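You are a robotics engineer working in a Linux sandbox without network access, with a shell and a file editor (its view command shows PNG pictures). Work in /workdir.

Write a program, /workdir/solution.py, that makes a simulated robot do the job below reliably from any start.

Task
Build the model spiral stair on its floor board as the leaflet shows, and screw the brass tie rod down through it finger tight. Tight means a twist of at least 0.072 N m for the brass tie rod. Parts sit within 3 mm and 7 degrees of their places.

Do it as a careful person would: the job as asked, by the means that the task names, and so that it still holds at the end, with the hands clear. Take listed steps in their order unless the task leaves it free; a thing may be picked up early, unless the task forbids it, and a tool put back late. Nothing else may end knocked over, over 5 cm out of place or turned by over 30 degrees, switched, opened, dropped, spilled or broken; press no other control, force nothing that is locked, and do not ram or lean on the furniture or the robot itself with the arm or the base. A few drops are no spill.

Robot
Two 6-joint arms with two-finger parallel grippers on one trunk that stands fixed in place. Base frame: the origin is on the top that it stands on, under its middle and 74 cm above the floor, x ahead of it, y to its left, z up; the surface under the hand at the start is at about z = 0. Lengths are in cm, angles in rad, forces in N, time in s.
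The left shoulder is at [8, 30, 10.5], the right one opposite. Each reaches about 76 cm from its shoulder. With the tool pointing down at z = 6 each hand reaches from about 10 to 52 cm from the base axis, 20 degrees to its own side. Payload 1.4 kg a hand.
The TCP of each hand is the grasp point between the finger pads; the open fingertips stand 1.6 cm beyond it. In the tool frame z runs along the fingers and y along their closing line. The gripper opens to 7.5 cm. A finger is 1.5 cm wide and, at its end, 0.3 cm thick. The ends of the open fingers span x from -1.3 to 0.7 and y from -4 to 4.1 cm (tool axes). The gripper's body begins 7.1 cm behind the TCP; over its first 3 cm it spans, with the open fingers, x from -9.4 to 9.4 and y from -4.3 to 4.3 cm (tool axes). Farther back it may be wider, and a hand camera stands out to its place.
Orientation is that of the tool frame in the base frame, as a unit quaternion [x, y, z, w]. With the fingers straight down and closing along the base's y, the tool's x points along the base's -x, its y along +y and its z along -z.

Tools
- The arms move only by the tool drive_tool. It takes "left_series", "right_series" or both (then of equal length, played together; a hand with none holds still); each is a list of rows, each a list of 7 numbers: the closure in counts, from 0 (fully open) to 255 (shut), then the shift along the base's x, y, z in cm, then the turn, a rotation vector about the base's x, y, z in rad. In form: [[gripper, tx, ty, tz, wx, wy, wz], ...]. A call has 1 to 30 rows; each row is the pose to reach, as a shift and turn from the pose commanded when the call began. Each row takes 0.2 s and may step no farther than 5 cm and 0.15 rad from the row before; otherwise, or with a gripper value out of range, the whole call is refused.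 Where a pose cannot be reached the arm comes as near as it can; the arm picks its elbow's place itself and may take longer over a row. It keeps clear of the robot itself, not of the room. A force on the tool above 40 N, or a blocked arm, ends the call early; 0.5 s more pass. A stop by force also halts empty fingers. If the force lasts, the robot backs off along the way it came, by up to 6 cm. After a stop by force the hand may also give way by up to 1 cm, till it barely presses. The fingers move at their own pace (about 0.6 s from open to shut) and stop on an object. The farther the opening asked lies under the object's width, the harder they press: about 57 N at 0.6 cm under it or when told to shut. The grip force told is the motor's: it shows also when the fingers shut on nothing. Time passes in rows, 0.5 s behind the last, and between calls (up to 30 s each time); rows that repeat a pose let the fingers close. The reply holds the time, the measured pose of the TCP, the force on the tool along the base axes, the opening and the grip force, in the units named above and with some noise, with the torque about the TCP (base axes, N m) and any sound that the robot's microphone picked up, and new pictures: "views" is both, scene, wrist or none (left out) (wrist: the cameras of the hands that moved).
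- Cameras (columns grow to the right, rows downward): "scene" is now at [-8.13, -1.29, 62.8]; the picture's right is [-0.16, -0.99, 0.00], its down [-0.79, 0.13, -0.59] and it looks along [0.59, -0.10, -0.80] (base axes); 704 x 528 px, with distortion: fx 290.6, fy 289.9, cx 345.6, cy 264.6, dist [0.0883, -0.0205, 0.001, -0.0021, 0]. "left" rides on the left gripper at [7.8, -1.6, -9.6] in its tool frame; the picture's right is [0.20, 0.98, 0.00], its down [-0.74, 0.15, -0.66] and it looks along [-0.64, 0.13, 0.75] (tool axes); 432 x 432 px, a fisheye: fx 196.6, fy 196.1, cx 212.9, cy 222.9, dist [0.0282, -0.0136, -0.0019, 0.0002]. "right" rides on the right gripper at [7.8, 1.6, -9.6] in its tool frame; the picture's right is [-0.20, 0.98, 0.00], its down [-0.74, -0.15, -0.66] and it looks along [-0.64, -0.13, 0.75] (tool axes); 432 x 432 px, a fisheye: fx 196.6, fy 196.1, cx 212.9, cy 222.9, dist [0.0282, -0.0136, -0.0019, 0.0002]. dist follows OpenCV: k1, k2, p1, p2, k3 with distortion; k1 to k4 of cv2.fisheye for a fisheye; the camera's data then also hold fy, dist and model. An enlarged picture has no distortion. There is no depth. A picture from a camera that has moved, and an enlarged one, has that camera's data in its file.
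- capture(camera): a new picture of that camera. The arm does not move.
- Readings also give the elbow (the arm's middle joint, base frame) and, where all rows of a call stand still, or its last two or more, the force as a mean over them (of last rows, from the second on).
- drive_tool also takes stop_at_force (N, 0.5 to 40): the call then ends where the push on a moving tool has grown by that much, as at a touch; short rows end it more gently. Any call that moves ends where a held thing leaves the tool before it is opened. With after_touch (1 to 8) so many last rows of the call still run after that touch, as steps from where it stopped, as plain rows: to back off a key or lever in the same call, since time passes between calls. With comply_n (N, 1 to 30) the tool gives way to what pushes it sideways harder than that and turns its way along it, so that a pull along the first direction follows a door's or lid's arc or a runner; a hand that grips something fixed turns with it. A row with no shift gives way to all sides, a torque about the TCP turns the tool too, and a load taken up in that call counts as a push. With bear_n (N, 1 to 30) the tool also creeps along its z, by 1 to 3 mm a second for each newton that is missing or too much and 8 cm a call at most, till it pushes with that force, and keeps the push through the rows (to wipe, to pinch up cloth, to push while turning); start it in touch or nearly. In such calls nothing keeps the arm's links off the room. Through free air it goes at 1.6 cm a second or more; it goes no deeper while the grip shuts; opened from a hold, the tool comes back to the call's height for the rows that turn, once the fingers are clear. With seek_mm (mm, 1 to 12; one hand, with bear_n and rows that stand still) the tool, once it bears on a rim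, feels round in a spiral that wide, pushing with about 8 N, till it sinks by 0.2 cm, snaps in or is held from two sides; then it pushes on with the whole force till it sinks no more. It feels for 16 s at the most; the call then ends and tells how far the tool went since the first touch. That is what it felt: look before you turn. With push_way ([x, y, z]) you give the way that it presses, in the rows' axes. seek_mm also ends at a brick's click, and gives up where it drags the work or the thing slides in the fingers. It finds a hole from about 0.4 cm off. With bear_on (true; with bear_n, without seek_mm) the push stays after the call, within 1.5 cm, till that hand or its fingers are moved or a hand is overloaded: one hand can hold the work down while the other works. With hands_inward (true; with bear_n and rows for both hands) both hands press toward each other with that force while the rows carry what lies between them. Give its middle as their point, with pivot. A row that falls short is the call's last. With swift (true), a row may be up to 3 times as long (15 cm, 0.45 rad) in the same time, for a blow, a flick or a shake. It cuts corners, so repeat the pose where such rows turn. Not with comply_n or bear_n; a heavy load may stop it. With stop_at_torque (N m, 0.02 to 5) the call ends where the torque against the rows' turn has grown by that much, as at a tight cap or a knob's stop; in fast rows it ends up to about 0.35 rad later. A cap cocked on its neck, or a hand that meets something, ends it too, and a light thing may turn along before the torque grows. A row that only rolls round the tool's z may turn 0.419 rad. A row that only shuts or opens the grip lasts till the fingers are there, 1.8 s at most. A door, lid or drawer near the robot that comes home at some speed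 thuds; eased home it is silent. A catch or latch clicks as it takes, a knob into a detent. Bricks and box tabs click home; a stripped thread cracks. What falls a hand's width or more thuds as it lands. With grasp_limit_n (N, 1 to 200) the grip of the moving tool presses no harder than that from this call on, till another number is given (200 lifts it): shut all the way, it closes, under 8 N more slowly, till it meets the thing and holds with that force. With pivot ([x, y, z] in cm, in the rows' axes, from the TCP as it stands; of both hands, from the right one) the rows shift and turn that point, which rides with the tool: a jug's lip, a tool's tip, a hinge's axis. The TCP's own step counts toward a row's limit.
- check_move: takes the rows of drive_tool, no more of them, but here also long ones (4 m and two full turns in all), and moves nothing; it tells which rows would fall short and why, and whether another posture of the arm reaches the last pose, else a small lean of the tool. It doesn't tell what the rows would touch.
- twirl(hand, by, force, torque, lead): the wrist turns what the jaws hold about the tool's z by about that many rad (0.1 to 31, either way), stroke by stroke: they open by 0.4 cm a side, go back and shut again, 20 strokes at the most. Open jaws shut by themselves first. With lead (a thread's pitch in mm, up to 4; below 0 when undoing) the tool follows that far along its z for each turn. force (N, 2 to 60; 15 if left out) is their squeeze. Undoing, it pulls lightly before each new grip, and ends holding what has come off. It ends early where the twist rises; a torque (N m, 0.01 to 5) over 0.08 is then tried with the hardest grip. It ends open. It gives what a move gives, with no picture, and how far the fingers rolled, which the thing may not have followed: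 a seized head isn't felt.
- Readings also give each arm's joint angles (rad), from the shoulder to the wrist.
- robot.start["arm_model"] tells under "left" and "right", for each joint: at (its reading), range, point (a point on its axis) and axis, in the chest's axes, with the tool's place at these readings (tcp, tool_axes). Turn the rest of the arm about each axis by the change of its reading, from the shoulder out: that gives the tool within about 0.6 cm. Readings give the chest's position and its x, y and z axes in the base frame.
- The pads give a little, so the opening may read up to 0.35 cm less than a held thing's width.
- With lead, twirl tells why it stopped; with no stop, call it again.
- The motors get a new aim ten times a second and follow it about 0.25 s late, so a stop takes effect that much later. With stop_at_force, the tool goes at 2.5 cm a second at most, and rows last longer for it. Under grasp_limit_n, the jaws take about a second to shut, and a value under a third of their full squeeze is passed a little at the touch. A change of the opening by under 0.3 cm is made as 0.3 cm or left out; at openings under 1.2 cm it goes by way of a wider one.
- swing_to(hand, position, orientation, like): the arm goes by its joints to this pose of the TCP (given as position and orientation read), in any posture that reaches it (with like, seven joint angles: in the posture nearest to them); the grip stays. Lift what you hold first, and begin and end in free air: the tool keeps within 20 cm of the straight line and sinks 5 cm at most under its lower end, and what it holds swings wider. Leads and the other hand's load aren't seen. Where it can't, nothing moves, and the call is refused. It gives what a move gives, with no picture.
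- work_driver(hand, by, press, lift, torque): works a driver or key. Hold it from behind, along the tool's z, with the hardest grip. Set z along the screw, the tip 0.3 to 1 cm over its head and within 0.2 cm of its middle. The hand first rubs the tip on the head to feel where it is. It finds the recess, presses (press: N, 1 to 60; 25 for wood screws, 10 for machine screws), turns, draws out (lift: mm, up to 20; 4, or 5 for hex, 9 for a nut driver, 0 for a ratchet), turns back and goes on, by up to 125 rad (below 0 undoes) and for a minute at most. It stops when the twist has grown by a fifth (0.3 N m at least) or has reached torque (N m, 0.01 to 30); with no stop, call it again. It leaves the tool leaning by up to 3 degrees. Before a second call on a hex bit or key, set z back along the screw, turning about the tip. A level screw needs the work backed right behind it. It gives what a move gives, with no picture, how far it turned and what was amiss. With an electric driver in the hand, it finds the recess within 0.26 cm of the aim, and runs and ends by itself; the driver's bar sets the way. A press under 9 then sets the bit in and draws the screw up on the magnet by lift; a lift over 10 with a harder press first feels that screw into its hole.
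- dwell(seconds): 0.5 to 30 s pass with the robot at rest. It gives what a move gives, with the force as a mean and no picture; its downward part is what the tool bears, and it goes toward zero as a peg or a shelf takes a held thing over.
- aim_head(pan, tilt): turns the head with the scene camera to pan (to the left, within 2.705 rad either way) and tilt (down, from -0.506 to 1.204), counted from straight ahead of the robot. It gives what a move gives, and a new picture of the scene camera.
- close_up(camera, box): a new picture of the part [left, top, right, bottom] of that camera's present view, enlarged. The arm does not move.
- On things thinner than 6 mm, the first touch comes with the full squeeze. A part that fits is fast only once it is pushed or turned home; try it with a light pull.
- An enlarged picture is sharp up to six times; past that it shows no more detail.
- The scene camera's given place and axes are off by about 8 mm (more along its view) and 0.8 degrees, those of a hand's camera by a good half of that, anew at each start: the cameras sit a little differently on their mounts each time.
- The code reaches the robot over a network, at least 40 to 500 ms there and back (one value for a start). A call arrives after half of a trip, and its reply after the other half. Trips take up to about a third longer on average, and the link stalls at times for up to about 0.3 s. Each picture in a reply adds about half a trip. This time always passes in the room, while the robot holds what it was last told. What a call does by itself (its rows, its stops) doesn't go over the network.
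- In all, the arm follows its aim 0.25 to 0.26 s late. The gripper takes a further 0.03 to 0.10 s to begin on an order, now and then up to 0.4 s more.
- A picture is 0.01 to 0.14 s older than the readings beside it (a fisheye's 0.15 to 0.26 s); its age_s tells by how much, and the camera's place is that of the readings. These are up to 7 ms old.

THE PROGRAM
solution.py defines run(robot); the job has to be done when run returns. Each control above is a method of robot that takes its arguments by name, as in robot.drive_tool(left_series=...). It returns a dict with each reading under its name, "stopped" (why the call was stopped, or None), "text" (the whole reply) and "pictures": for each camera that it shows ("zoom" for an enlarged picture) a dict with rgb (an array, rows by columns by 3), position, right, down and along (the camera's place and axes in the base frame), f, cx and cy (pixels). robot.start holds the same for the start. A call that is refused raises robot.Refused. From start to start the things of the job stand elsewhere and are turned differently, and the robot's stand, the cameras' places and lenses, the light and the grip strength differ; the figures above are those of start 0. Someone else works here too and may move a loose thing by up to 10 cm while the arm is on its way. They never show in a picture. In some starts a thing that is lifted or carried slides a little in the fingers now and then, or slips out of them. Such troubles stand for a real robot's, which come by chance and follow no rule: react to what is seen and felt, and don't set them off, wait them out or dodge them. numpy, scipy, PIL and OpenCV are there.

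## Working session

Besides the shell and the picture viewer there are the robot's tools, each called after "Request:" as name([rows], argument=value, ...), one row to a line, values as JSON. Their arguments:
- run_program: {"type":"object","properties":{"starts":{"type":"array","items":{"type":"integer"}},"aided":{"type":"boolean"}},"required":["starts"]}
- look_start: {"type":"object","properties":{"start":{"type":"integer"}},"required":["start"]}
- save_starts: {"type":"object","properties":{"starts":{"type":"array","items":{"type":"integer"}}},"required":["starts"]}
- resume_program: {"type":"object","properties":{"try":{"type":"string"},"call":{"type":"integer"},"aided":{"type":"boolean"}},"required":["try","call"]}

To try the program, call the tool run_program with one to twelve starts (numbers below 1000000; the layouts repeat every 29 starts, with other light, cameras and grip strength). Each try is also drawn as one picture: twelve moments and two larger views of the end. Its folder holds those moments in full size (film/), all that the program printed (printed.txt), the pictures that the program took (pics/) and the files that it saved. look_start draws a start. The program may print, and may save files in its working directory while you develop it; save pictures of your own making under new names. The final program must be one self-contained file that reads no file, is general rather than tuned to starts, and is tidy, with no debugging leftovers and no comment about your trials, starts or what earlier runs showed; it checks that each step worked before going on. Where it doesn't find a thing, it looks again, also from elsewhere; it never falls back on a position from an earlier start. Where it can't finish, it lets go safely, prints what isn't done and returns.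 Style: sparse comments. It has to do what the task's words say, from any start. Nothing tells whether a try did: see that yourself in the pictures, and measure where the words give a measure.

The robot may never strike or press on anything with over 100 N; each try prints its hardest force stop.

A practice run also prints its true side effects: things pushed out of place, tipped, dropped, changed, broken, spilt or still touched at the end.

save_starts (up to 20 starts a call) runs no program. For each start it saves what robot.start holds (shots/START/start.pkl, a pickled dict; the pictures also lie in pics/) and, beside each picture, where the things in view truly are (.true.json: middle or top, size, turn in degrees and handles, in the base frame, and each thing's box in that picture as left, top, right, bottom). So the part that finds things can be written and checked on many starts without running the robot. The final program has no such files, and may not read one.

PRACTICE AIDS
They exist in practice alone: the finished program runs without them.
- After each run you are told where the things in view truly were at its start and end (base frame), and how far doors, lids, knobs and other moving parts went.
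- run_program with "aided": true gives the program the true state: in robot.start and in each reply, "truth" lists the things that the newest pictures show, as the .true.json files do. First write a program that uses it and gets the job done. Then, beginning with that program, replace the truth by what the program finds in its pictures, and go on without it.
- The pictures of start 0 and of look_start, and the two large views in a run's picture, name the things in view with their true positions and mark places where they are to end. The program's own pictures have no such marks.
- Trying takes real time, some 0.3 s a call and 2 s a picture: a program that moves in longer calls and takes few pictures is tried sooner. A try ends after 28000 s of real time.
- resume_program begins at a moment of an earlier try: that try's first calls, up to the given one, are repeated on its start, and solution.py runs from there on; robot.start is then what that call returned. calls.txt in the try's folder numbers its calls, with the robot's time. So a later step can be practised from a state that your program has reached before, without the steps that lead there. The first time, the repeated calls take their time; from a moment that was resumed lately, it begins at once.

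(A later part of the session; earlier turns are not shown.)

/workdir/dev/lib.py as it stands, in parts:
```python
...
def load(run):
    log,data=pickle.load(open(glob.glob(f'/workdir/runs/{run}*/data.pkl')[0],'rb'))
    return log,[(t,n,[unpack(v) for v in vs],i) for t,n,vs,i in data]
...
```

View /workdir/runs/019_start1/film.png

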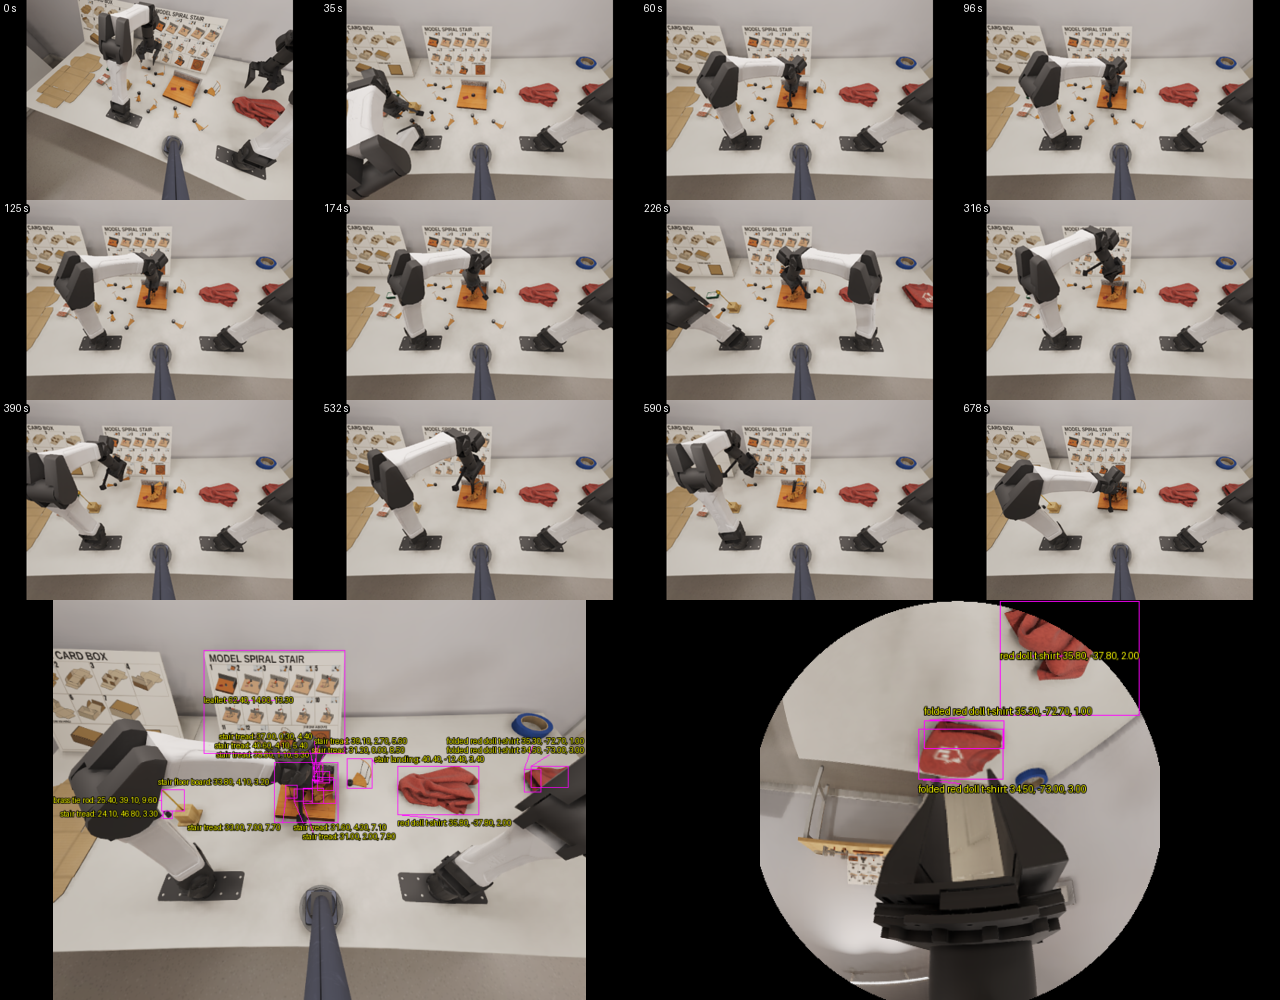

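```bash
cd /workdir; ls -la --time-style=full-iso runs/019_start1 | head -8; ls -la --time-style=full-iso runs/019_start3 | head -8; ls -lat --time-style=full-iso runs/019_start3 | head -4;  ls -lat --time-style=full-iso runs/019_start1 | head -4; awk -F'[][ ]' '$2>=348 && $2<=390' runs/019_start1/log.txt | cut -c1-200
```

```text
total 45080
drwxr-xr-x  4 agent agent     4096 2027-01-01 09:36:17.717723590 +0000 .
drwxr-xr-x 32 agent agent     4096 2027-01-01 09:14:42.633668966 +0000 ..
-rw-r--r--  1 agent agent    11697 1970-01-01 00:00:00.000000000 +0000 calls.txt
-rw-r--r--  1 agent agent    64586 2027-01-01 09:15:01.324378698 +0000 d0015_find.jpg
-rw-r--r--  1 agent agent    54126 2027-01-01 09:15:02.561508723 +0000 d0016_level.jpg
-rw-r--r--  1 agent agent    53338 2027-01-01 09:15:04.156944024 +0000 d0017_find.jpg
-rw-r--r--  1 agent agent    56816 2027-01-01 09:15:20.960838503 +0000 d0025_stair.jpg
total 89836
drwxr-xr-x  4 agent agent    12288 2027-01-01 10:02:19.717789473 +0000 .
drwxr-xr-x 32 agent agent     4096 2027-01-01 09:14:42.633668966 +0000 ..
-rw-r--r--  1 agent agent    17202 1970-01-01 00:00:00.000000000 +0000 calls.txt
-rw-r--r--  1 agent agent    70179 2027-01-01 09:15:02.054584660 +0000 d0014_find.jpg
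-rw-r--r--  1 agent agent    59350 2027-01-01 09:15:03.144747860 +0000 d0015_level.jpg
-rw-r--r--  1 agent agent    46538 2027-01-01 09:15:04.837669902 +0000 d0016_find.jpg
-rw-r--r--  1 agent agent    76987 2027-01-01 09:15:21.261670595 +0000 d0024_stair.jpg
total 89836
drwxr-xr-x  4 agent agent    12288 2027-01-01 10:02:19.717789473 +0000 .
drwxr-xr-x  2 agent agent     4096 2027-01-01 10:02:19.605789468 +0000 film
-rw-r--r--  1 agent agent 67566651 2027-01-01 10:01:51.353788276 +0000 data.pkl
total 45080
drwxr-xr-x  4 agent agent     4096 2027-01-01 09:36:17.717723590 +0000 .
drwxr-xr-x  2 agent agent     4096 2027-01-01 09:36:17.497723581 +0000 film
-rw-r--r--  1 agent agent 33083550 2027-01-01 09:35:35.553721812 +0000 data.pkl
[348 439s] in hand [-0.1   3.32 -0.27 -0.58  0.31  3.47] 0.722 1.9
[348 439s] route left 2 [[28.0, 46.0, 16.0], [34.0, 4.0, 19.0]]
[352 449s]    top [ 0.65  0.04 -0.6  -0.6   0.09 -0.16] 0.758
[352 449s] sight: part in seat [ 2.37 13.2  26.69 -0.34 -0.83 -2.78] 0.771 0.708 innov [ 1.6   8.97 -0.94  1.95 -0.58  0.11] F [ 3.1 -1.5  0.8]
[354 453s]     settle [-1.32  1.66  1.76  0.03  1.02  0.4 ]
[355 455s]       pulse [ 0.   -4.79  0.    7.44  2.95  7.02] got [  3.91 -12.21   3.76   1.07  17.24   2.27] slack [ 0.   20.77  0.   22.2  18.5  12.56]
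[355 455s]     settle [-1.25 -0.6  -1.66 -0.37  1.93  0.21]
[356 456s]       pulse [ -9.48   4.75   0.     2.93 -26.26   0.  ] got [-15.91   7.06   3.73  -1.07 -15.81  -1.96] slack [22.   34.    0.   26.02 22.    0.  ]
[356 456s]     settle [-3.16 -3.25  2.03 -0.12  0.97 -0.32]
[357 458s]       pulse [  0.    -4.82   0.     0.   -23.6    0.  ] got [ 0.55 -3.11  5.14 -9.69 -9.85  0.98] slack [ 0.   16.32  0.    0.   22.    0.  ]
[357 458s]     settle [-2.79 -0.8   1.99  0.58  0.94 -0.19]
[358 459s]       pulse [  0.     8.89 -21.26  24.99 -12.5    0.  ] got [ 0.58  5.3  -7.01 10.59  0.14  0.5 ] slack [ 0.   32.61 34.   28.   22.    0.  ]
[358 459s]     settle [-1.83 -1.33  2.34  0.25  0.56 -0.18]
[359 460s]       pulse [  0.    -5.89   0.     0.   -11.38   0.  ] got [ 0.66 -1.41  1.72 -3.73 -0.63 -0.73] slack [ 0.   17.34  0.    0.   22.    0.  ]
[361 460s]    top [-0.05  0.04 -0.13 -0.61  0.01 -0.1 ] 0.777
[361 460s] sight: part in seat [ 5.92  0.66  5.08 -0.52  0.55 -1.64] 0.759 0.769 innov [0.6  1.79 0.04 0.49 0.54 0.22] F [ 3.4 -2.2  2.6]
[362 463s]     settle [-1.81  2.61  1.49  0.09  1.13  0.28]
[363 464s]       pulse [ 0.   -5.04  0.   11.23  4.56  5.6 ] got [ 2.94 -5.5   6.73  1.83 17.28  5.78] slack [ 0.   20.03  0.   28.   12.5  15.41]
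[363 464s]     settle [-1.47 -0.28  1.6  -0.64  1.54 -0.18]
[364 466s]       pulse [ -9.49  -4.04   0.     3.15 -26.1   -3.19] got [-11.72  -8.99   6.62   0.38 -13.68  -9.48] slack [18.14 19.76  0.   28.   22.   21.11]
[364 466s]     settle [-1.53 -3.22  0.37 -0.15  1.26 -0.08]
[365 467s]       pulse [  0.     0.     0.    -3.32 -17.15   4.32] got [  1.32   0.12  14.95 -34.87  -3.46   5.74] slack [ 0.   0.   0.  28.  22.  15.3]
[365 467s]     settle [-4.99  1.59  2.99  0.81  1.92 -0.26]
[366 469s]       pulse [  0.     9.34 -28.76  44.51 -10.87   0.  ] got [ -0.31   8.65 -15.43  32.7   -1.68  -0.31] slack [ 0. 34. 34. 28. 22.  0.]
[366 469s]     settle [-1.25 -1.4   3.31 -0.1   0.75 -0.22]
[367 470s]       pulse [ 0.   -7.56  0.    0.   -9.85  0.  ] got [-1.66 -6.83  7.32 -7.5  -0.09  0.14] slack [ 0.   16.79  0.    0.   22.    0.  ]
[369 470s]    top [ 0.08 -0.01  0.03 -0.5   0.01 -0.06] 0.797
[369 470s] sight: part in seat [-0.86  1.85  8.28  1.26 -2.74  2.2 ] 0.813 0.727 innov [-0.41 -0.36  1.06  0.08  0.1  -0.01] F [ 3.1 -2.3  2.6]
[369 470s]     settle [ 0.39 -1.71  0.72  2.15  2.01 -1.25]
[370 472s]       pulse [  0.    42.72 -61.79  53.25  -9.1  -19.34] got [  1.66  38.14 -46.6   30.52  -1.83 -25.04] slack [ 0.   34.   34.   28.   22.   17.33]
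[370 472s]     settle [-2.38  0.73  2.22  1.08  1.29  0.23]
[371 474s]       pulse [  0.    14.25 -30.2   36.15  -4.16   4.79] got [  0.98  12.53 -18.57  18.44   1.17  -0.09] slack [ 0.   34.   34.   28.   22.   14.45]
[371 474s]     settle [-2.04  0.65  2.19  0.57  0.8   0.27]
[372 475s]       pulse [ 0.   -5.67  0.    6.99 -3.3   5.43] got [-0.66 -4.01  4.49 -0.    0.6   9.38] slack [ 0.   17.23  0.   28.   22.   19.33]
[372 475s]     settle [-1.2  -0.1   2.04  0.64  0.69 -0.28]
[373 477s]       pulse [  0.     9.37 -21.57  22.6   -5.15  -3.69] got [-0.01  6.07 -8.04  5.45 -0.32 -5.52] slack [ 0.   34.   34.   28.   22.   13.91]
[373 477s]     settle [-1.71  0.14  2.14  0.46  0.6   0.02]
[374 478s]       pulse [ 0.   -5.41  0.    4.79 -5.2   0.  ] got [ 0.87 -6.23  1.51 -1.45  0.14  0.36] slack [ 0.   18.23  0.   28.   22.    0.  ]
[376 478s]    top [-0.08  0.24 -0.04 -0.63 -0.   -0.13] 0.807
[376 478s] sight: part in seat [ 0.76  0.75  8.26 -0.2  -1.49  1.17] 0.723 0.778 innov [-0.66 -0.13 -0.77 -0.36  0.01 -0.21] F [ 2.1 -1.5  2.5]
[376 478s]     settle [-1.1  -0.43  0.74  0.97  0.93  0.2 ]
[377 480s]       pulse [  0.    15.67 -25.41  25.5   -4.48   4.05] got [  0.55  18.1  -14.99  10.01   0.39   2.93] slack [ 0.   34.   34.   28.   22.   16.96]
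[377 480s]     settle [-1.91  0.6   3.43  0.5   0.35  0.07]
[378 482s]       pulse [ 0.   -9.05  0.    6.03 -3.68  1.65] got [  0.41 -11.     8.14  -2.64  -0.27   0.23] slack [ 0.   17.73  0.   28.   22.   17.63]
[378 482s]     settle [-0.66 -0.2   1.66  0.72  0.57  0.08]
[379 483s]       pulse [ 0.   -3.68  0.    0.   -2.51  1.91] got [  0.09  -7.89  15.76 -16.37   0.01   2.93] slack [ 0.   16.57  0.    0.   22.   20.63]
[379 483s]     settle [-0.98  0.27  2.66  1.07  0.9  -0.07]
[380 485s]       pulse [  0.    14.67 -31.6   32.1   -2.15   0.  ] got [ -0.01  16.2  -20.85  17.86   0.24  -0.99] slack [ 0.   32.54 34.   28.   22.    0.  ]
[380 485s]     settle [-1.39  0.5   3.29  0.55  0.35 -0.02]
[381 486s]       pulse [ 0.   -8.36  0.    4.39 -2.61  0.  ] got [ 0.79 -7.56  7.12 -2.52  1.88  0.21] slack [ 0.   14.05  0.   28.   22.    0.  ]
[383 486s]    top [-0.01  0.29 -0.26 -0.81  0.01 -0.16] 0.851
[383 486s] sight: part in seat [ 0.81 -0.14  6.26  0.14 -1.03  0.71] 0.798 0.776 innov [ 0.46  0.1  -0.16  0.16  0.01  0.11] F [ 3.1 -2.8  3.9]
[384 488s]       lower 0.6 [ 0.   16.39  0.    0.    0.    0.  ] got [ -0.03   1.49   2.12 -21.78   0.3    0.89]
[385 490s]       lower 0.6 [ 0.   16.16  0.    0.    0.    0.  ] got [  0.79   1.     2.23 -20.09   1.81   0.46]
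[386 492s]       lower 0.6 [ 0.   15.95  0.    0.    0.    0.  ] got [ -0.05   2.65   0.43 -21.48   0.1   -0.3 ]
[388 492s]    top [-0.16 -0.29 -0.13 -1.7  -0.01 -0.4 ] 0.442
[388 492s] sight: part in seat [10.25 -6.38  7.14  0.63 -5.24  3.25] 0.696 0.444 innov [ 0.14 -0.4   0.42 -1.19 -1.41 -0.05] F [ 2.7 -2.   4.1]
[388 492s] SETBACK the tread or its seat is not to be seen sight:1582 < place:1617 < advance:2083 < work:2107
[388 492s] STATE 0388
```

```bash
cd /workdir; grep -v -E "settle|pulse|detect|STATE|lower |route|   top " runs/019_start1/log.txt | cut -c1-190 | head -n 112
```

```text
[1 0s] mount left [-0.29 -0.76  0.23  0.07  0.14 -0.03] 0.948
[5 2s] mount left [ 0.1   0.04 -0.16  0.03  0.15  0.2 ] 0.784
[7 7s] mount right [ 0.89  0.62 -0.38 -0.16  0.17  0.12] 0.971
[11 9s] mount right [-0.    0.05  0.01 -0.25  0.21  0.22] 0.813
[15 16s] floor board [34.73  2.57 -1.13 -6.46  0.18  0.83] 1.95
[16 16s] stack level 0 [ 2.33  0.47 -0.    0.   -0.    3.87] 0.135 35
[16 16s] leaflet 0.979 [53.73 12.5   0.   -2.    0.    0.  ]
[17 16s] rod in its stand [26.29 37.18 -0.1  88.97 -0.86  0.92] 1.673
[23 16s] parts [('l', 39.0, -12.0, -91.0), ('t', 42.0, 23.0, -68.0), ('t', 45.0, 29.0, 92.0), ('t', 33.0, 21.0, 71.0), ('t', 14.0, 17.0, -27.0), ('t', 18.0, -9.0, -127.0), ('t', 24.0, 27.0, 
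[23 16s] plan [(0, 9, 5.3), (1, 6, 3.9), (2, 7, 4.5), (3, 5, 4.6), (4, 4, 4.5), (5, 1, 4.3), (6, 8, 9.8), (7, 3, 4.5), (8, 2, 5.2), (9, 0, 30.0)]
[23 16s] CHOSE left tread [  18.48   36.32    0.   -141.17    0.      0.  ] grasp yaw -156.0 tilt 0.42 False
[25 28s] seek stair [  0.54 -20.81   2.61   0.27  -1.33   0.59] 0.968
[28 36s] glance innovation [ 9.78  2.75 -0.08 -0.49 -1.08  0.  ] 3 3
[31 38s] near [ 1.52 -0.79 -0.1  -0.39 -0.55 -0.38] 0.936
[36 46s] gripped 1.9 27.5 [ 2.41 -0.18  0.31  0.07 -1.42 -0.16]
[39 48s] in hand [-0.49  1.47 -0.59 -0.67 -0.26 -1.06] 0.9 1.9
[42 54s] sight: part in seat [-3.51 20.67 59.22 -0.23 -0.05 -1.55] 0.879 0.902 innov [-1.21 -1.71 -0.55 -0.38  0.27 -0.18] F [ 0.9 -1.6 -0.5]
[51 66s] sight: part in seat [-0.01 -1.35  8.46  0.37 -0.   -0.26] 0.845 0.93 innov [1.06 1.12 0.24 0.26 0.04 0.19] F [-1.6  1.   0.2]
[58 74s] sight: part in seat [ 0.33 -0.16  8.22 -0.   -0.11 -0.56] 0.846 0.917 innov [ 0.16  0.39  0.2   0.04 -0.    0.06] F [-0.7  1.  -0.6]
[63 79s] sight: part in seat [ 0.5  -0.14  5.89  0.02 -0.06 -0.28] 0.846 0.907 innov [ 0.23  0.04  0.04  0.01 -0.01  0.03] F [-1.3  0.9  1.8]
[68 84s] sight: part in seat [-0.06 -0.64  9.14  0.53  0.62 -0.12] 0.844 0.923 innov [ 0.39  0.54 -0.45 -0.07  0.04  0.07] F [-0.3  0.7 -0.8]
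[75 92s] sight: part in seat [-1.97  0.99  9.35 -0.08  0.87 -0.51] 0.857 0.91 innov [-1.14 -1.23  0.13  0.03 -0.01 -0.26] F [ 1.1 -0.3 -0.2]
[78 94s] sight: part in seat [-0.21  0.45  9.03  0.03  0.44 -0.41] 0.852 0.914 innov [-0.16 -0.26  0.32  0.01 -0.01  0.  ] F [-0.1  0.  -0.5]
[81 96s] sight: part in seat [-0.5  -0.14 -0.03  0.01 -0.28 -0.03] 0.817 0.912 innov [ 1.14  0.84 -0.46  0.02 -0.02  0.1 ] F [ 0.6  0.  -0.9]
[84 97s] sight: part in seat [-0.42 -0.09 -0.07 -0.04 -0.25  0.23] 0.87 0.913 innov [ 0.42  0.47  0.14  0.03 -0.05  0.1 ] F [0.2 0.2 0.5]
[84 97s] SEATED 0 -0.039
[85 100s] plan [(1, 7, 3.9), (2, 6, 4.5), (3, 5, 4.6), (4, 1, 4.3), (5, 4, 5.0), (6, 8, 8.7), (7, 2, 4.8), (8, 3, 4.8), (9, 0, 30.0)]
[85 100s] CHOSE left tread [  21.22    2.87    0.   -157.      0.      0.  ] grasp yaw 168.0 tilt 0.42 False
[87 106s] glance innovation [ 2.06 -4.11 -1.53 -1.36 -1.05 -0.66] 2 2
[90 108s] near [ 0.57 -0.04 -0.65 -0.26  0.1   0.03] 0.876
[95 116s] gripped 1.92 27.7 [-0.12 -0.37 -0.46 -0.54  0.37  0.22]
[98 118s] in hand [-0.05  0.53  0.5  -0.24 -0.02 -0.21] 0.832 1.9
[101 122s] sight: part in seat [-1.96 12.53 44.22  0.03 -0.62  0.31] 0.884 0.907 innov [ 0.99  1.76  0.18  0.13 -0.03  0.16] F [-0.3  0.4 -0.2]
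[107 130s] sight: part in seat [-0.33 -0.72  9.39  0.56  0.64 -0.13] 0.91 0.902 innov [ 0.5   0.72  0.25 -0.01  0.13  0.05] F [-0.8  1.6 -0.7]
[111 133s] sight: part in seat [-0.22  0.78  9.64 -0.16  0.67 -0.36] 0.904 0.913 innov [-0.36 -0.28 -0.26  0.06 -0.03 -0.06] F [ 1.1 -0.4 -0.4]
[115 137s] sight: part in seat [ 0.64 -0.18 -0.35 -0.24 -0.57  0.53] 0.932 0.836 innov [-0.46 -0.55  0.17 -0.15 -0.04 -0.21] F [-0.4 -0.8  1.8]
[118 139s] sight: part in seat [ 0.28 -0.09  0.39  0.06  0.14  0.13] 0.913 0.889 innov [-0.01  0.04 -0.02  0.18 -0.08  0.12] F [0.4 0.  0.3]
[118 139s] SEATED 1 0.055
[119 142s] plan [(2, 6, 4.5), (3, 5, 4.6), (4, 1, 4.3), (5, 4, 5.0), (6, 7, 8.7), (7, 2, 4.8), (8, 3, 4.8), (9, 0, 30.0)]
[119 142s] CHOSE left tread [  23.52   26.87    0.   -160.91    0.      0.  ] grasp yaw 180.0 tilt 0.42 False
[121 147s] glance innovation [ 6.66  0.55  0.54 -0.38 -1.04 -1.1 ] 2 2
[124 149s] near [ 0.51 -0.24 -0.66 -0.19  0.42 -0.14] 0.974
[129 157s] gripped 1.9 27.2 [ 0.13  1.27 -0.15 -0.3  -0.72 -0.15]
[132 159s] in hand [ 0.19  0.52 -0.59  0.02 -0.35  0.77] 0.866 1.9
[135 165s] sight: part in seat [ 0.32 21.85 29.19 -0.88  0.37 -0.68] 0.891 0.878 innov [ 4.17 -6.08 -1.51 -0.77 -1.07 -0.51] F [ 1.6 -2.4  0.3]
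[141 172s] sight: part in seat [-1.76 -0.62  8.51  0.03  0.79 -0.19] 0.91 0.793 innov [ 1.77  1.41  0.96 -0.26  0.02  0.24] F [ 1.5 -3.   1. ]
[145 176s] sight: part in seat [ 0.3   0.49  8.09  0.46  0.25 -0.52] 0.931 0.81 innov [-0.27 -0.26 -0.18 -0.02  0.06 -0.06] F [ 0.9 -1.2  0.9]
[148 178s] sight: part in seat [0.98 0.05 0.95 0.32 0.3  0.24] 0.889 0.803 innov [ 0.08  0.3  -0.03 -0.13 -0.15 -0.09] F [-0.5  0.8  1. ]
[151 180s] sight: part in seat [0.69 0.07 0.94 0.32 0.28 0.19] 0.916 0.795 innov [0.14 0.12 0.11 0.08 0.1  0.09] F [0.4 0.5 0.1]
[151 180s] SEATED 2 0.323
[152 183s] plan [(3, 5, 4.6), (4, 4, 5.4), (5, 1, 4.3), (6, 6, 8.6), (7, 3, 4.5), (8, 2, 5.2), (9, 0, 30.0)]
[152 183s] CHOSE right tread [  17.6    -9.05    0.   -126.87    0.      0.  ] grasp yaw 168.0 tilt 0.42 False
[155 194s] seek stair [ -1.12 -22.34  -1.73  -0.67   0.2   -0.19] 0.919
[157 197s] glance innovation [ 2.71  0.07 -1.83 -0.25 -0.37 -0.05] 1 1
[160 200s] near [ 0.09 -0.88 -0.06 -0.32  0.27 -0.03] 0.938
[165 207s] gripped 1.92 28.6 [ 9.62  1.76 -0.97  0.54 -2.34  0.21]
[168 210s] in hand [ 3.14 -0.52 -0.13  1.59  0.6   1.94] 0.845 1.92
[171 214s] sight: part in seat [ 0.08 17.41 21.95  0.02 -0.79 -0.57] 0.788 0.786 innov [ 2.19 -1.39 -2.43 -0.37  0.18 -0.09] F [-1.9 -1.8 -2.1]
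[179 224s] sight: part in seat [ 0.35 -0.25 10.61 -0.75  1.5   0.2 ] 0.865 0.834 innov [ 0.3  -0.05  0.14  0.01  0.01 -0.04] F [-0.1  0.1 -0.5]
[182 226s] sight: part in seat [ 1.89 -0.41  1.82 -1.12  0.63  0.11] 0.87 0.805 innov [-0.36 -0.18  0.46 -0.05  0.18 -0.07] F [ 1.5  2.6 -0.1]
[185 228s] sight: part in seat [ 1.42 -0.33  1.72 -1.12  0.69  0.04] 0.849 0.802 innov [ 0.56  0.03  0.14  0.23 -0.31  0.05] F [ 1.3  0.  -0.7]
[185 228s] SETBACK the tread does not sit place:1630 < advance:2083 < work:2107
[189 237s] floor board [34.75  2.57 -0.02 -6.5   0.13  0.86] 1.62
[190 237s] stack level 3 [ 0.63  1.07 -0.   -0.11  0.02 -0.93] 0.867 215
[191 237s] rod in its stand [26.31 37.2  -0.12 88.95 -0.82  0.97] 1.667
[197 237s] parts [('l', 39.0, -12.0, -91.0), ('t', 42.0, 23.0, -68.0), ('t', 45.0, 29.0, 92.0), ('t', 33.0, 21.0, 71.0), ('t', 14.0, 17.0, -27.0), ('t', 25.0, 43.0, 158.0)]
[197 237s] plan [(4, 4, 5.3), (5, 1, 4.3), (6, 5, 8.9), (7, 3, 4.5), (8, 2, 5.2), (9, 0, 30.0)]
[197 237s] CHOSE left tread [ 14.15  16.78   0.   -27.35   0.     0.  ] grasp yaw 36.0 tilt 0.42 False
[199 247s] glance innovation [ 0.31  2.17  0.33  0.06 -0.62  0.4 ] 1 1
[202 249s] near [ 1.98 -0.33 -1.11 -0.19 -0.01 -0.52] 0.853
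[203 251s] TEXT left hand out of reach, approached as far as the arm can: row 3 (row 3: the arm would meet the robot's body; short by 0.5 cm and 0.0 rad)
[205 253s] gripped 1.9 26.8 [-0.42 -0.54 -0.2   1.13  1.28 -0.07]
[208 256s] in hand [ 0.46  0.33 -0.95 -0.39 -0.01 -0.14] 0.855 1.9
[211 262s] sight: part in seat [-6.67 16.84 29.86  0.34  2.58 -2.72] 0.846 0.85 innov [-0.23 13.55 -0.49  2.35 -1.08  0.53] F [-1.1  0.   0.7]
[220 273s] sight: part in seat [-3.37  1.98 14.05  0.28 -0.56 -2.26] 0.795 0.819 innov [ 1.07  1.62 -0.15  0.03  0.12 -0.01] F [0.9 0.5 1.6]
[228 283s] sight: part in seat [ 0.07  0.28  4.66 -0.05  0.26 -1.54] 0.793 0.777 innov [-0.59 -0.85 -0.37  0.19 -0.33 -0.37] F [ 2.  -2.5  1.7]
[231 285s] sight: part in seat [ 1.5   2.11 -0.7  -1.22  0.29 -2.3 ] 0.742 0.812 innov [ 0.4   0.23  0.68 -0.01  0.2   0.19] F [0.4 0.  1.1]
[234 287s] sight: part in seat [ 0.1   0.37 -0.13  0.2   0.71  0.46] 0.764 0.811 innov [-0.06  0.26  0.33  0.06  0.19  0.2 ] F [ 2.  -1.1  1.2]
[234 287s] SEATED 4 0.203
[235 290s] plan [(5, 3, 4.9), (6, 1, 4.4), (7, 4, 12.4), (8, 2, 5.0), (9, 0, 30.0)]
[235 290s] CHOSE left tread [32.6  20.66  0.   70.84  0.    0.  ] grasp yaw -24.0 tilt 0.42 False
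[237 296s] glance innovation [12.62 -5.34  1.01 -0.02 -2.37  0.18] 3 3
[240 299s] near [ 1.13  0.33 -1.11 -0.51 -0.84 -0.17] 0.923
[245 306s] gripped 1.92 28.2 [ 0.43  0.22 -0.53  1.84 -1.09  0.46]
[248 309s] in hand [ 0.18  0.9   0.17 -0.82  0.32  0.66] 0.864 1.92
[252 317s] sight: part in seat [ 2.21 19.55 25.73 -0.67  1.16 -0.56] 0.65 0.758 innov [ 2.27  7.75 -0.42  1.7   0.04 -0.32] F [ 2.4 -1.7  1.8]
[261 329s] sight: part in seat [ 2.84 -1.01  4.86 -0.15 -0.49 -2.54] 0.577 0.769 innov [-0.53 -0.24 -0.    0.25  0.   -0.22] F [ 1.1 -0.5  1.1]
[268 338s] sight: part in seat [ 0.75  1.05  5.47 -0.01 -1.5  -0.45] 0.615 0.755 innov [-0.13  0.15 -0.29  0.08 -0.04  0.11] F [ 1.9 -1.4  0.3]
[275 347s] sight: part in seat [ 1.4   0.48  5.23 -0.03 -1.91 -0.65] 0.63 0.756 innov [ 0.03  0.34  0.04  0.37 -0.23 -0.23] F [ 3.8 -3.   2. ]
[282 356s] sight: part in seat [ 0.54  0.89  5.95  0.47 -1.86 -0.51] 0.614 0.763 innov [ 0.11 -0.06 -0.01 -0.11  0.02  0.05] F [ 3.9 -2.6  2.3]
[289 365s] sight: part in seat [ 1.02  0.85  5.4   0.22 -1.48 -0.26] 0.611 0.743 innov [-0.14  0.16  0.24  0.12 -0.06  0.05] F [ 2.  -0.7  1.1]
[292 368s] sight: part in seat [ 3.66 -0.16  0.77  0.57 -0.29 -0.76] 0.645 0.727 innov [ 0.46  0.54  0.27  0.53 -0.53  0.03] F [ 1.7 -1.1  2.4]
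[295 371s] sight: part in seat [ 0.77  0.04 -0.02  0.54  0.1  -1.  ] 0.762 0.806 innov [-0.5  -0.29 -0.33 -0.74  0.77  0.09] F [ 2.9 -2.4  2. ]
[295 371s] SEATED 5 0.541
[296 374s] plan [(6, 1, 4.4), (7, 2, 4.8), (8, 3, 30.0), (9, 0, 30.0)]
[296 374s] CHOSE left tread [ 42.02  22.89   0.   -68.14   0.     0.  ] grasp yaw 36.0 tilt 0.42 False
[298 378s] glance innovation [ 2.73 -3.08  2.7  -1.09 -1.32  0.23] 2 2
[301 380s] near [ 0.45 -1.55 -1.71 -0.54 -0.55 -0.89] 0.77
[306 388s] gripped 1.94 28.1 [-0.68 -0.75 -0.79  0.74 -0.49  0.21]
[309 390s] in hand [ 0.2   0.59 -0.59 -0.3   0.22 -0.  ] 0.847 1.9
[312 394s] sight: part in seat [ 6.07  4.11 26.72 -0.53 -2.64 -1.71] 0.908 0.816 innov [  6.51 -13.74   0.06  -1.51  -3.27  -0.17] F [ 1.7 -1.9  1.7]
[321 405s] sight: part in seat [ 3.16  4.45  8.92  0.53 -0.99 -0.62] 0.776 0.764 innov [2.04 1.63 0.13 0.2  0.23 0.33] F [ 1.6 -1.6  0.9]
[327 411s] sight: part in seat [-0.55 -0.23  8.45  0.61 -0.37 -0.1 ] 0.801 0.793 innov [-0.46  0.1   0.25  0.01  0.08  0.03] F [ 0.2 -0.6  1.6]
[330 414s] sight: part in seat [-0.08 -0.    0.49  0.44  0.85 -0.13] 0.81 0.788 innov [ 0.42 -0.06 -0.23 -0.09  0.04 -0.04] F [ 1.5 -0.8  1.1]
[333 415s] sight: part in seat [-0.22  0.26  0.2  -0.16  0.56  0.22] 0.801 0.796 innov [-0.42  0.1   0.28  0.04 -0.06  0.08] F [ 1.9 -1.8  2.4]
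[333 415s] SEATED 6 -0.163
[334 418s] plan [(7, 2, 9.0), (8, 1, 5.2), (9, 0, 30.0)]
[334 418s] CHOSE left tread [ 25.4   43.28   0.   157.8    0.     0.  ] grasp yaw -36.0 tilt 0.28 False
[337 427s] glance innovation [14.26  5.6  -1.2   0.58 -1.2   0.13] 1 1
[340 429s] near [-0.62  1.31 -0.24 -0.09 -0.78  0.31] 0.892
[345 437s] gripped 1.92 27.0 [-1.64  5.17  0.44  2.33 -1.6  -0.31]
[348 439s] in hand [-0.1   3.32 -0.27 -0.58  0.31  3.47] 0.722 1.9
```

```bash
cd /workdir; cat dev/lib.py; python3 - <<'EOF'
import pickle, numpy as np
np.set_printoptions(precision=3, suppress=True, linewidth=220)
log, data = pickle.load(open('runs/019_start1/data.pkl','rb'))
for i in list(range(348,388)):
    n,a,r = log[i]
    if n=='drive_tool':
        print(i+1, len(a.get('left_series',[])), r['left_joint angles'], r['left_contact_force'], r['left_wrist_torque'])
print(log[385][2]['text'])
st = pickle.load(open('shots/1/start.pkl','rb'))
print(st['arm_model']['left']['range'])
EOF
```

```text
import glob,os
for f in ['a_geom.py','b_vis.py','c_models.py','c_search.py','d_arm.py']+sorted(os.path.basename(x) for x in glob.glob('/workdir/src/[ef]_*.py'))+['z_dbg.py']: exec(compile(open('/workdir/src/'+f).read(),f,'exec'))
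def unpack(d):
    v=View.__new__(View); v.__dict__.update(d); v.rgb=cv2.imdecode(d['rgb'],1).astype(np.float32); return v
def load(run):
    log,data=pickle.load(open(glob.glob(f'/workdir/runs/{run}*/data.pkl')[0],'rb'))
    return log,[(t,n,[unpack(v) for v in vs],i) for t,n,vs,i in data]
def show(T): return np.r_[T[:3, 3], np.degrees([heading(T), math.atan2(T[0, 2], T[2, 2]), math.atan2(T[1, 2], T[2, 2])])]
U=np.array([10,10,10,57.3,57.3,57.3])
os.makedirs('/tmp/w',exist_ok=True); os.chdir('/tmp/w')
import json
from PIL import Image
def rawpic(path):
    p=json.load(open(path+'.json')); p=p.get('camera',p) if isinstance(p.get('camera'),dict) else p
    p['rgb']=np.array(Image.open(path+'.png').convert('RGB')); return p
def pic(run,name,cam='scene'):
    d=glob.glob(f'/workdir/runs/{run}')[0]+'/pics/'
    return View(rawpic(d+name),table_colour(rawpic(d+'000_'+cam)['rgb']))
def truth(s): return json.load(open(f'/workdir/shots/{s}/pics/000_scene.true.json'))['things']
import sys; DBG.out=sys.stdout
349 30 [0.511, 0.276, 0.0, 1.29, 1.318, 1.644, 0.183] [-4.0, 3.3, -3.8] [0.01, -0.05, 0.05]
350 8 [0.707, 0.34, 0.0, 1.192, 1.349, 1.606, -0.003] [3.1, -1.5, 0.8] [-0.02, 0.07, -0.01]
353 6 [0.702, 0.318, 0.0, 1.272, 1.26, 1.574, 0.01] [-1.0, 0.1, -1.8] [-0.03, -0.04, 0.01]
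354 5 [0.723, 0.307, 0.0, 1.323, 1.216, 1.574, 0.019] [-0.7, 1.5, -2.0] [-0.04, -0.03, 0.01]
355 4 [0.726, 0.295, 0.0, 1.326, 1.216, 1.592, 0.021] [2.8, -2.0, 2.8] [0.03, 0.07, -0.08]
356 4 [0.71, 0.302, 0.0, 1.33, 1.215, 1.576, 0.019] [2.6, -1.7, 3.6] [0.0, 0.09, 0.02]
357 4 [0.71, 0.298, 0.0, 1.335, 1.206, 1.566, 0.021] [4.0, -3.1, 3.5] [0.05, 0.06, 0.0]
358 4 [0.71, 0.304, 0.0, 1.328, 1.216, 1.566, 0.021] [1.0, 0.6, 0.1] [0.01, 0.02, -0.03]
359 4 [0.712, 0.302, 0.0, 1.33, 1.213, 1.566, 0.021] [3.4, -2.2, 2.6] [0.01, 0.06, 0.0]
362 5 [0.721, 0.241, 0.0, 1.408, 1.145, 1.564, 0.035] [0.8, -1.8, 0.4] [0.02, 0.0, 0.05]
363 4 [0.724, 0.236, 0.0, 1.415, 1.147, 1.581, 0.04] [3.1, -2.6, 2.6] [0.02, 0.07, 0.01]
364 4 [0.714, 0.227, 0.0, 1.422, 1.147, 1.567, 0.031] [3.6, -2.3, 3.0] [0.05, 0.08, -0.01]
365 4 [0.714, 0.227, 0.0, 1.436, 1.112, 1.564, 0.037] [1.7, -0.6, 1.2] [-0.03, -0.04, -0.03]
366 4 [0.714, 0.236, 0.0, 1.421, 1.145, 1.562, 0.037] [3.0, -2.2, 0.9] [0.04, 0.0, 0.02]
367 4 [0.712, 0.229, 0.0, 1.429, 1.138, 1.562, 0.037] [3.1, -2.3, 2.6] [0.04, 0.05, 0.0]
370 4 [0.714, 0.267, 0.0, 1.382, 1.168, 1.56, 0.012] [2.6, -1.7, 2.0] [0.04, 0.04, -0.01]
371 4 [0.714, 0.279, 0.0, 1.363, 1.187, 1.562, 0.012] [2.2, -1.8, 2.9] [-0.02, 0.03, 0.0]
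372 4 [0.714, 0.276, 0.0, 1.368, 1.187, 1.562, 0.021] [4.2, -1.9, 2.2] [0.04, 0.1, 0.01]
373 4 [0.714, 0.281, 0.0, 1.36, 1.192, 1.562, 0.016] [2.8, -1.9, 2.1] [0.03, 0.04, 0.02]
374 4 [0.714, 0.276, 0.0, 1.361, 1.19, 1.562, 0.016] [2.1, -1.5, 2.5] [0.03, 0.06, -0.02]
377 4 [0.716, 0.293, 0.0, 1.346, 1.201, 1.562, 0.019] [1.2, -1.4, 0.7] [-0.02, 0.06, -0.01]
378 4 [0.716, 0.283, 0.0, 1.354, 1.197, 1.562, 0.019] [1.7, -1.4, 1.9] [0.05, 0.1, 0.0]
379 4 [0.716, 0.274, 0.0, 1.37, 1.182, 1.562, 0.023] [-0.4, -0.5, 0.5] [0.0, 0.05, -0.01]
380 4 [0.716, 0.291, 0.0, 1.349, 1.199, 1.562, 0.021] [2.2, -2.1, 1.4] [0.0, 0.05, -0.02]
381 4 [0.717, 0.283, 0.0, 1.356, 1.197, 1.564, 0.021] [3.1, -2.8, 3.9] [0.01, 0.08, 0.03]
384 5 [0.717, 0.284, 0.0, 1.358, 1.175, 1.564, 0.023] [2.7, -4.2, 6.7] [-0.04, 0.04, -0.02]
385 5 [0.717, 0.286, 0.0, 1.361, 1.155, 1.566, 0.023] [3.1, -0.7, 5.7] [-0.04, 0.09, 0.0]
386 5 [0.717, 0.288, 0.0, 1.361, 1.133, 1.566, 0.023] [2.7, -2.0, 4.1] [-0.06, 0.05, 0.01]
t: 491.7
left_position: [35.06, 4.41, 15.83]
left_orientation: [0.336, 0.925, -0.066, 0.165]
left_contact_force: [2.7, -2.0, 4.1]
left_wrist_torque: [-0.06, 0.05, 0.01]
left_finger_gap: 1.9
left_gripper_force: 26.1
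left_joint angles: [0.717, 0.288, 0.0, 1.361, 1.133, 1.566, 0.023]
left_elbow: [13.2, 23.7, 35.8]
right_position: [22.88, -53.46, 25.03]
right_orientation: [0.445, 0.867, -0.102, 0.199]
right_contact_force: [-0.1, 0.1, -0.9]
right_wrist_torque: [0.03, 0.02, -0.02]
right_finger_gap: 3.32
right_gripper_force: 0.1
right_joint angles: [-0.948, -0.073, 0.0, 1.401, 1.363, 1.571, 0.002]
right_elbow: [5.98, -29.99, 36.8]
left joints allow a turn about the tool's z of: [2.094, -2.094]
chest position: [-0.01, 0.01, 10.49]
chest axes: [[1.0, 0.0, 0.0], [0.0, 1.0, 0.0], [0.0, 0.0, 1.0]]
head pan, tilt: [0.0, 0.998]
[[-2.58309, 3.01942], [-1.53589, 2.05949], [0.0, 0.0], [0.03491, 3.05433], [-1.53589, 1.53589], [0.03491, 3.10669], [-2.05949, 2.05949]]
```

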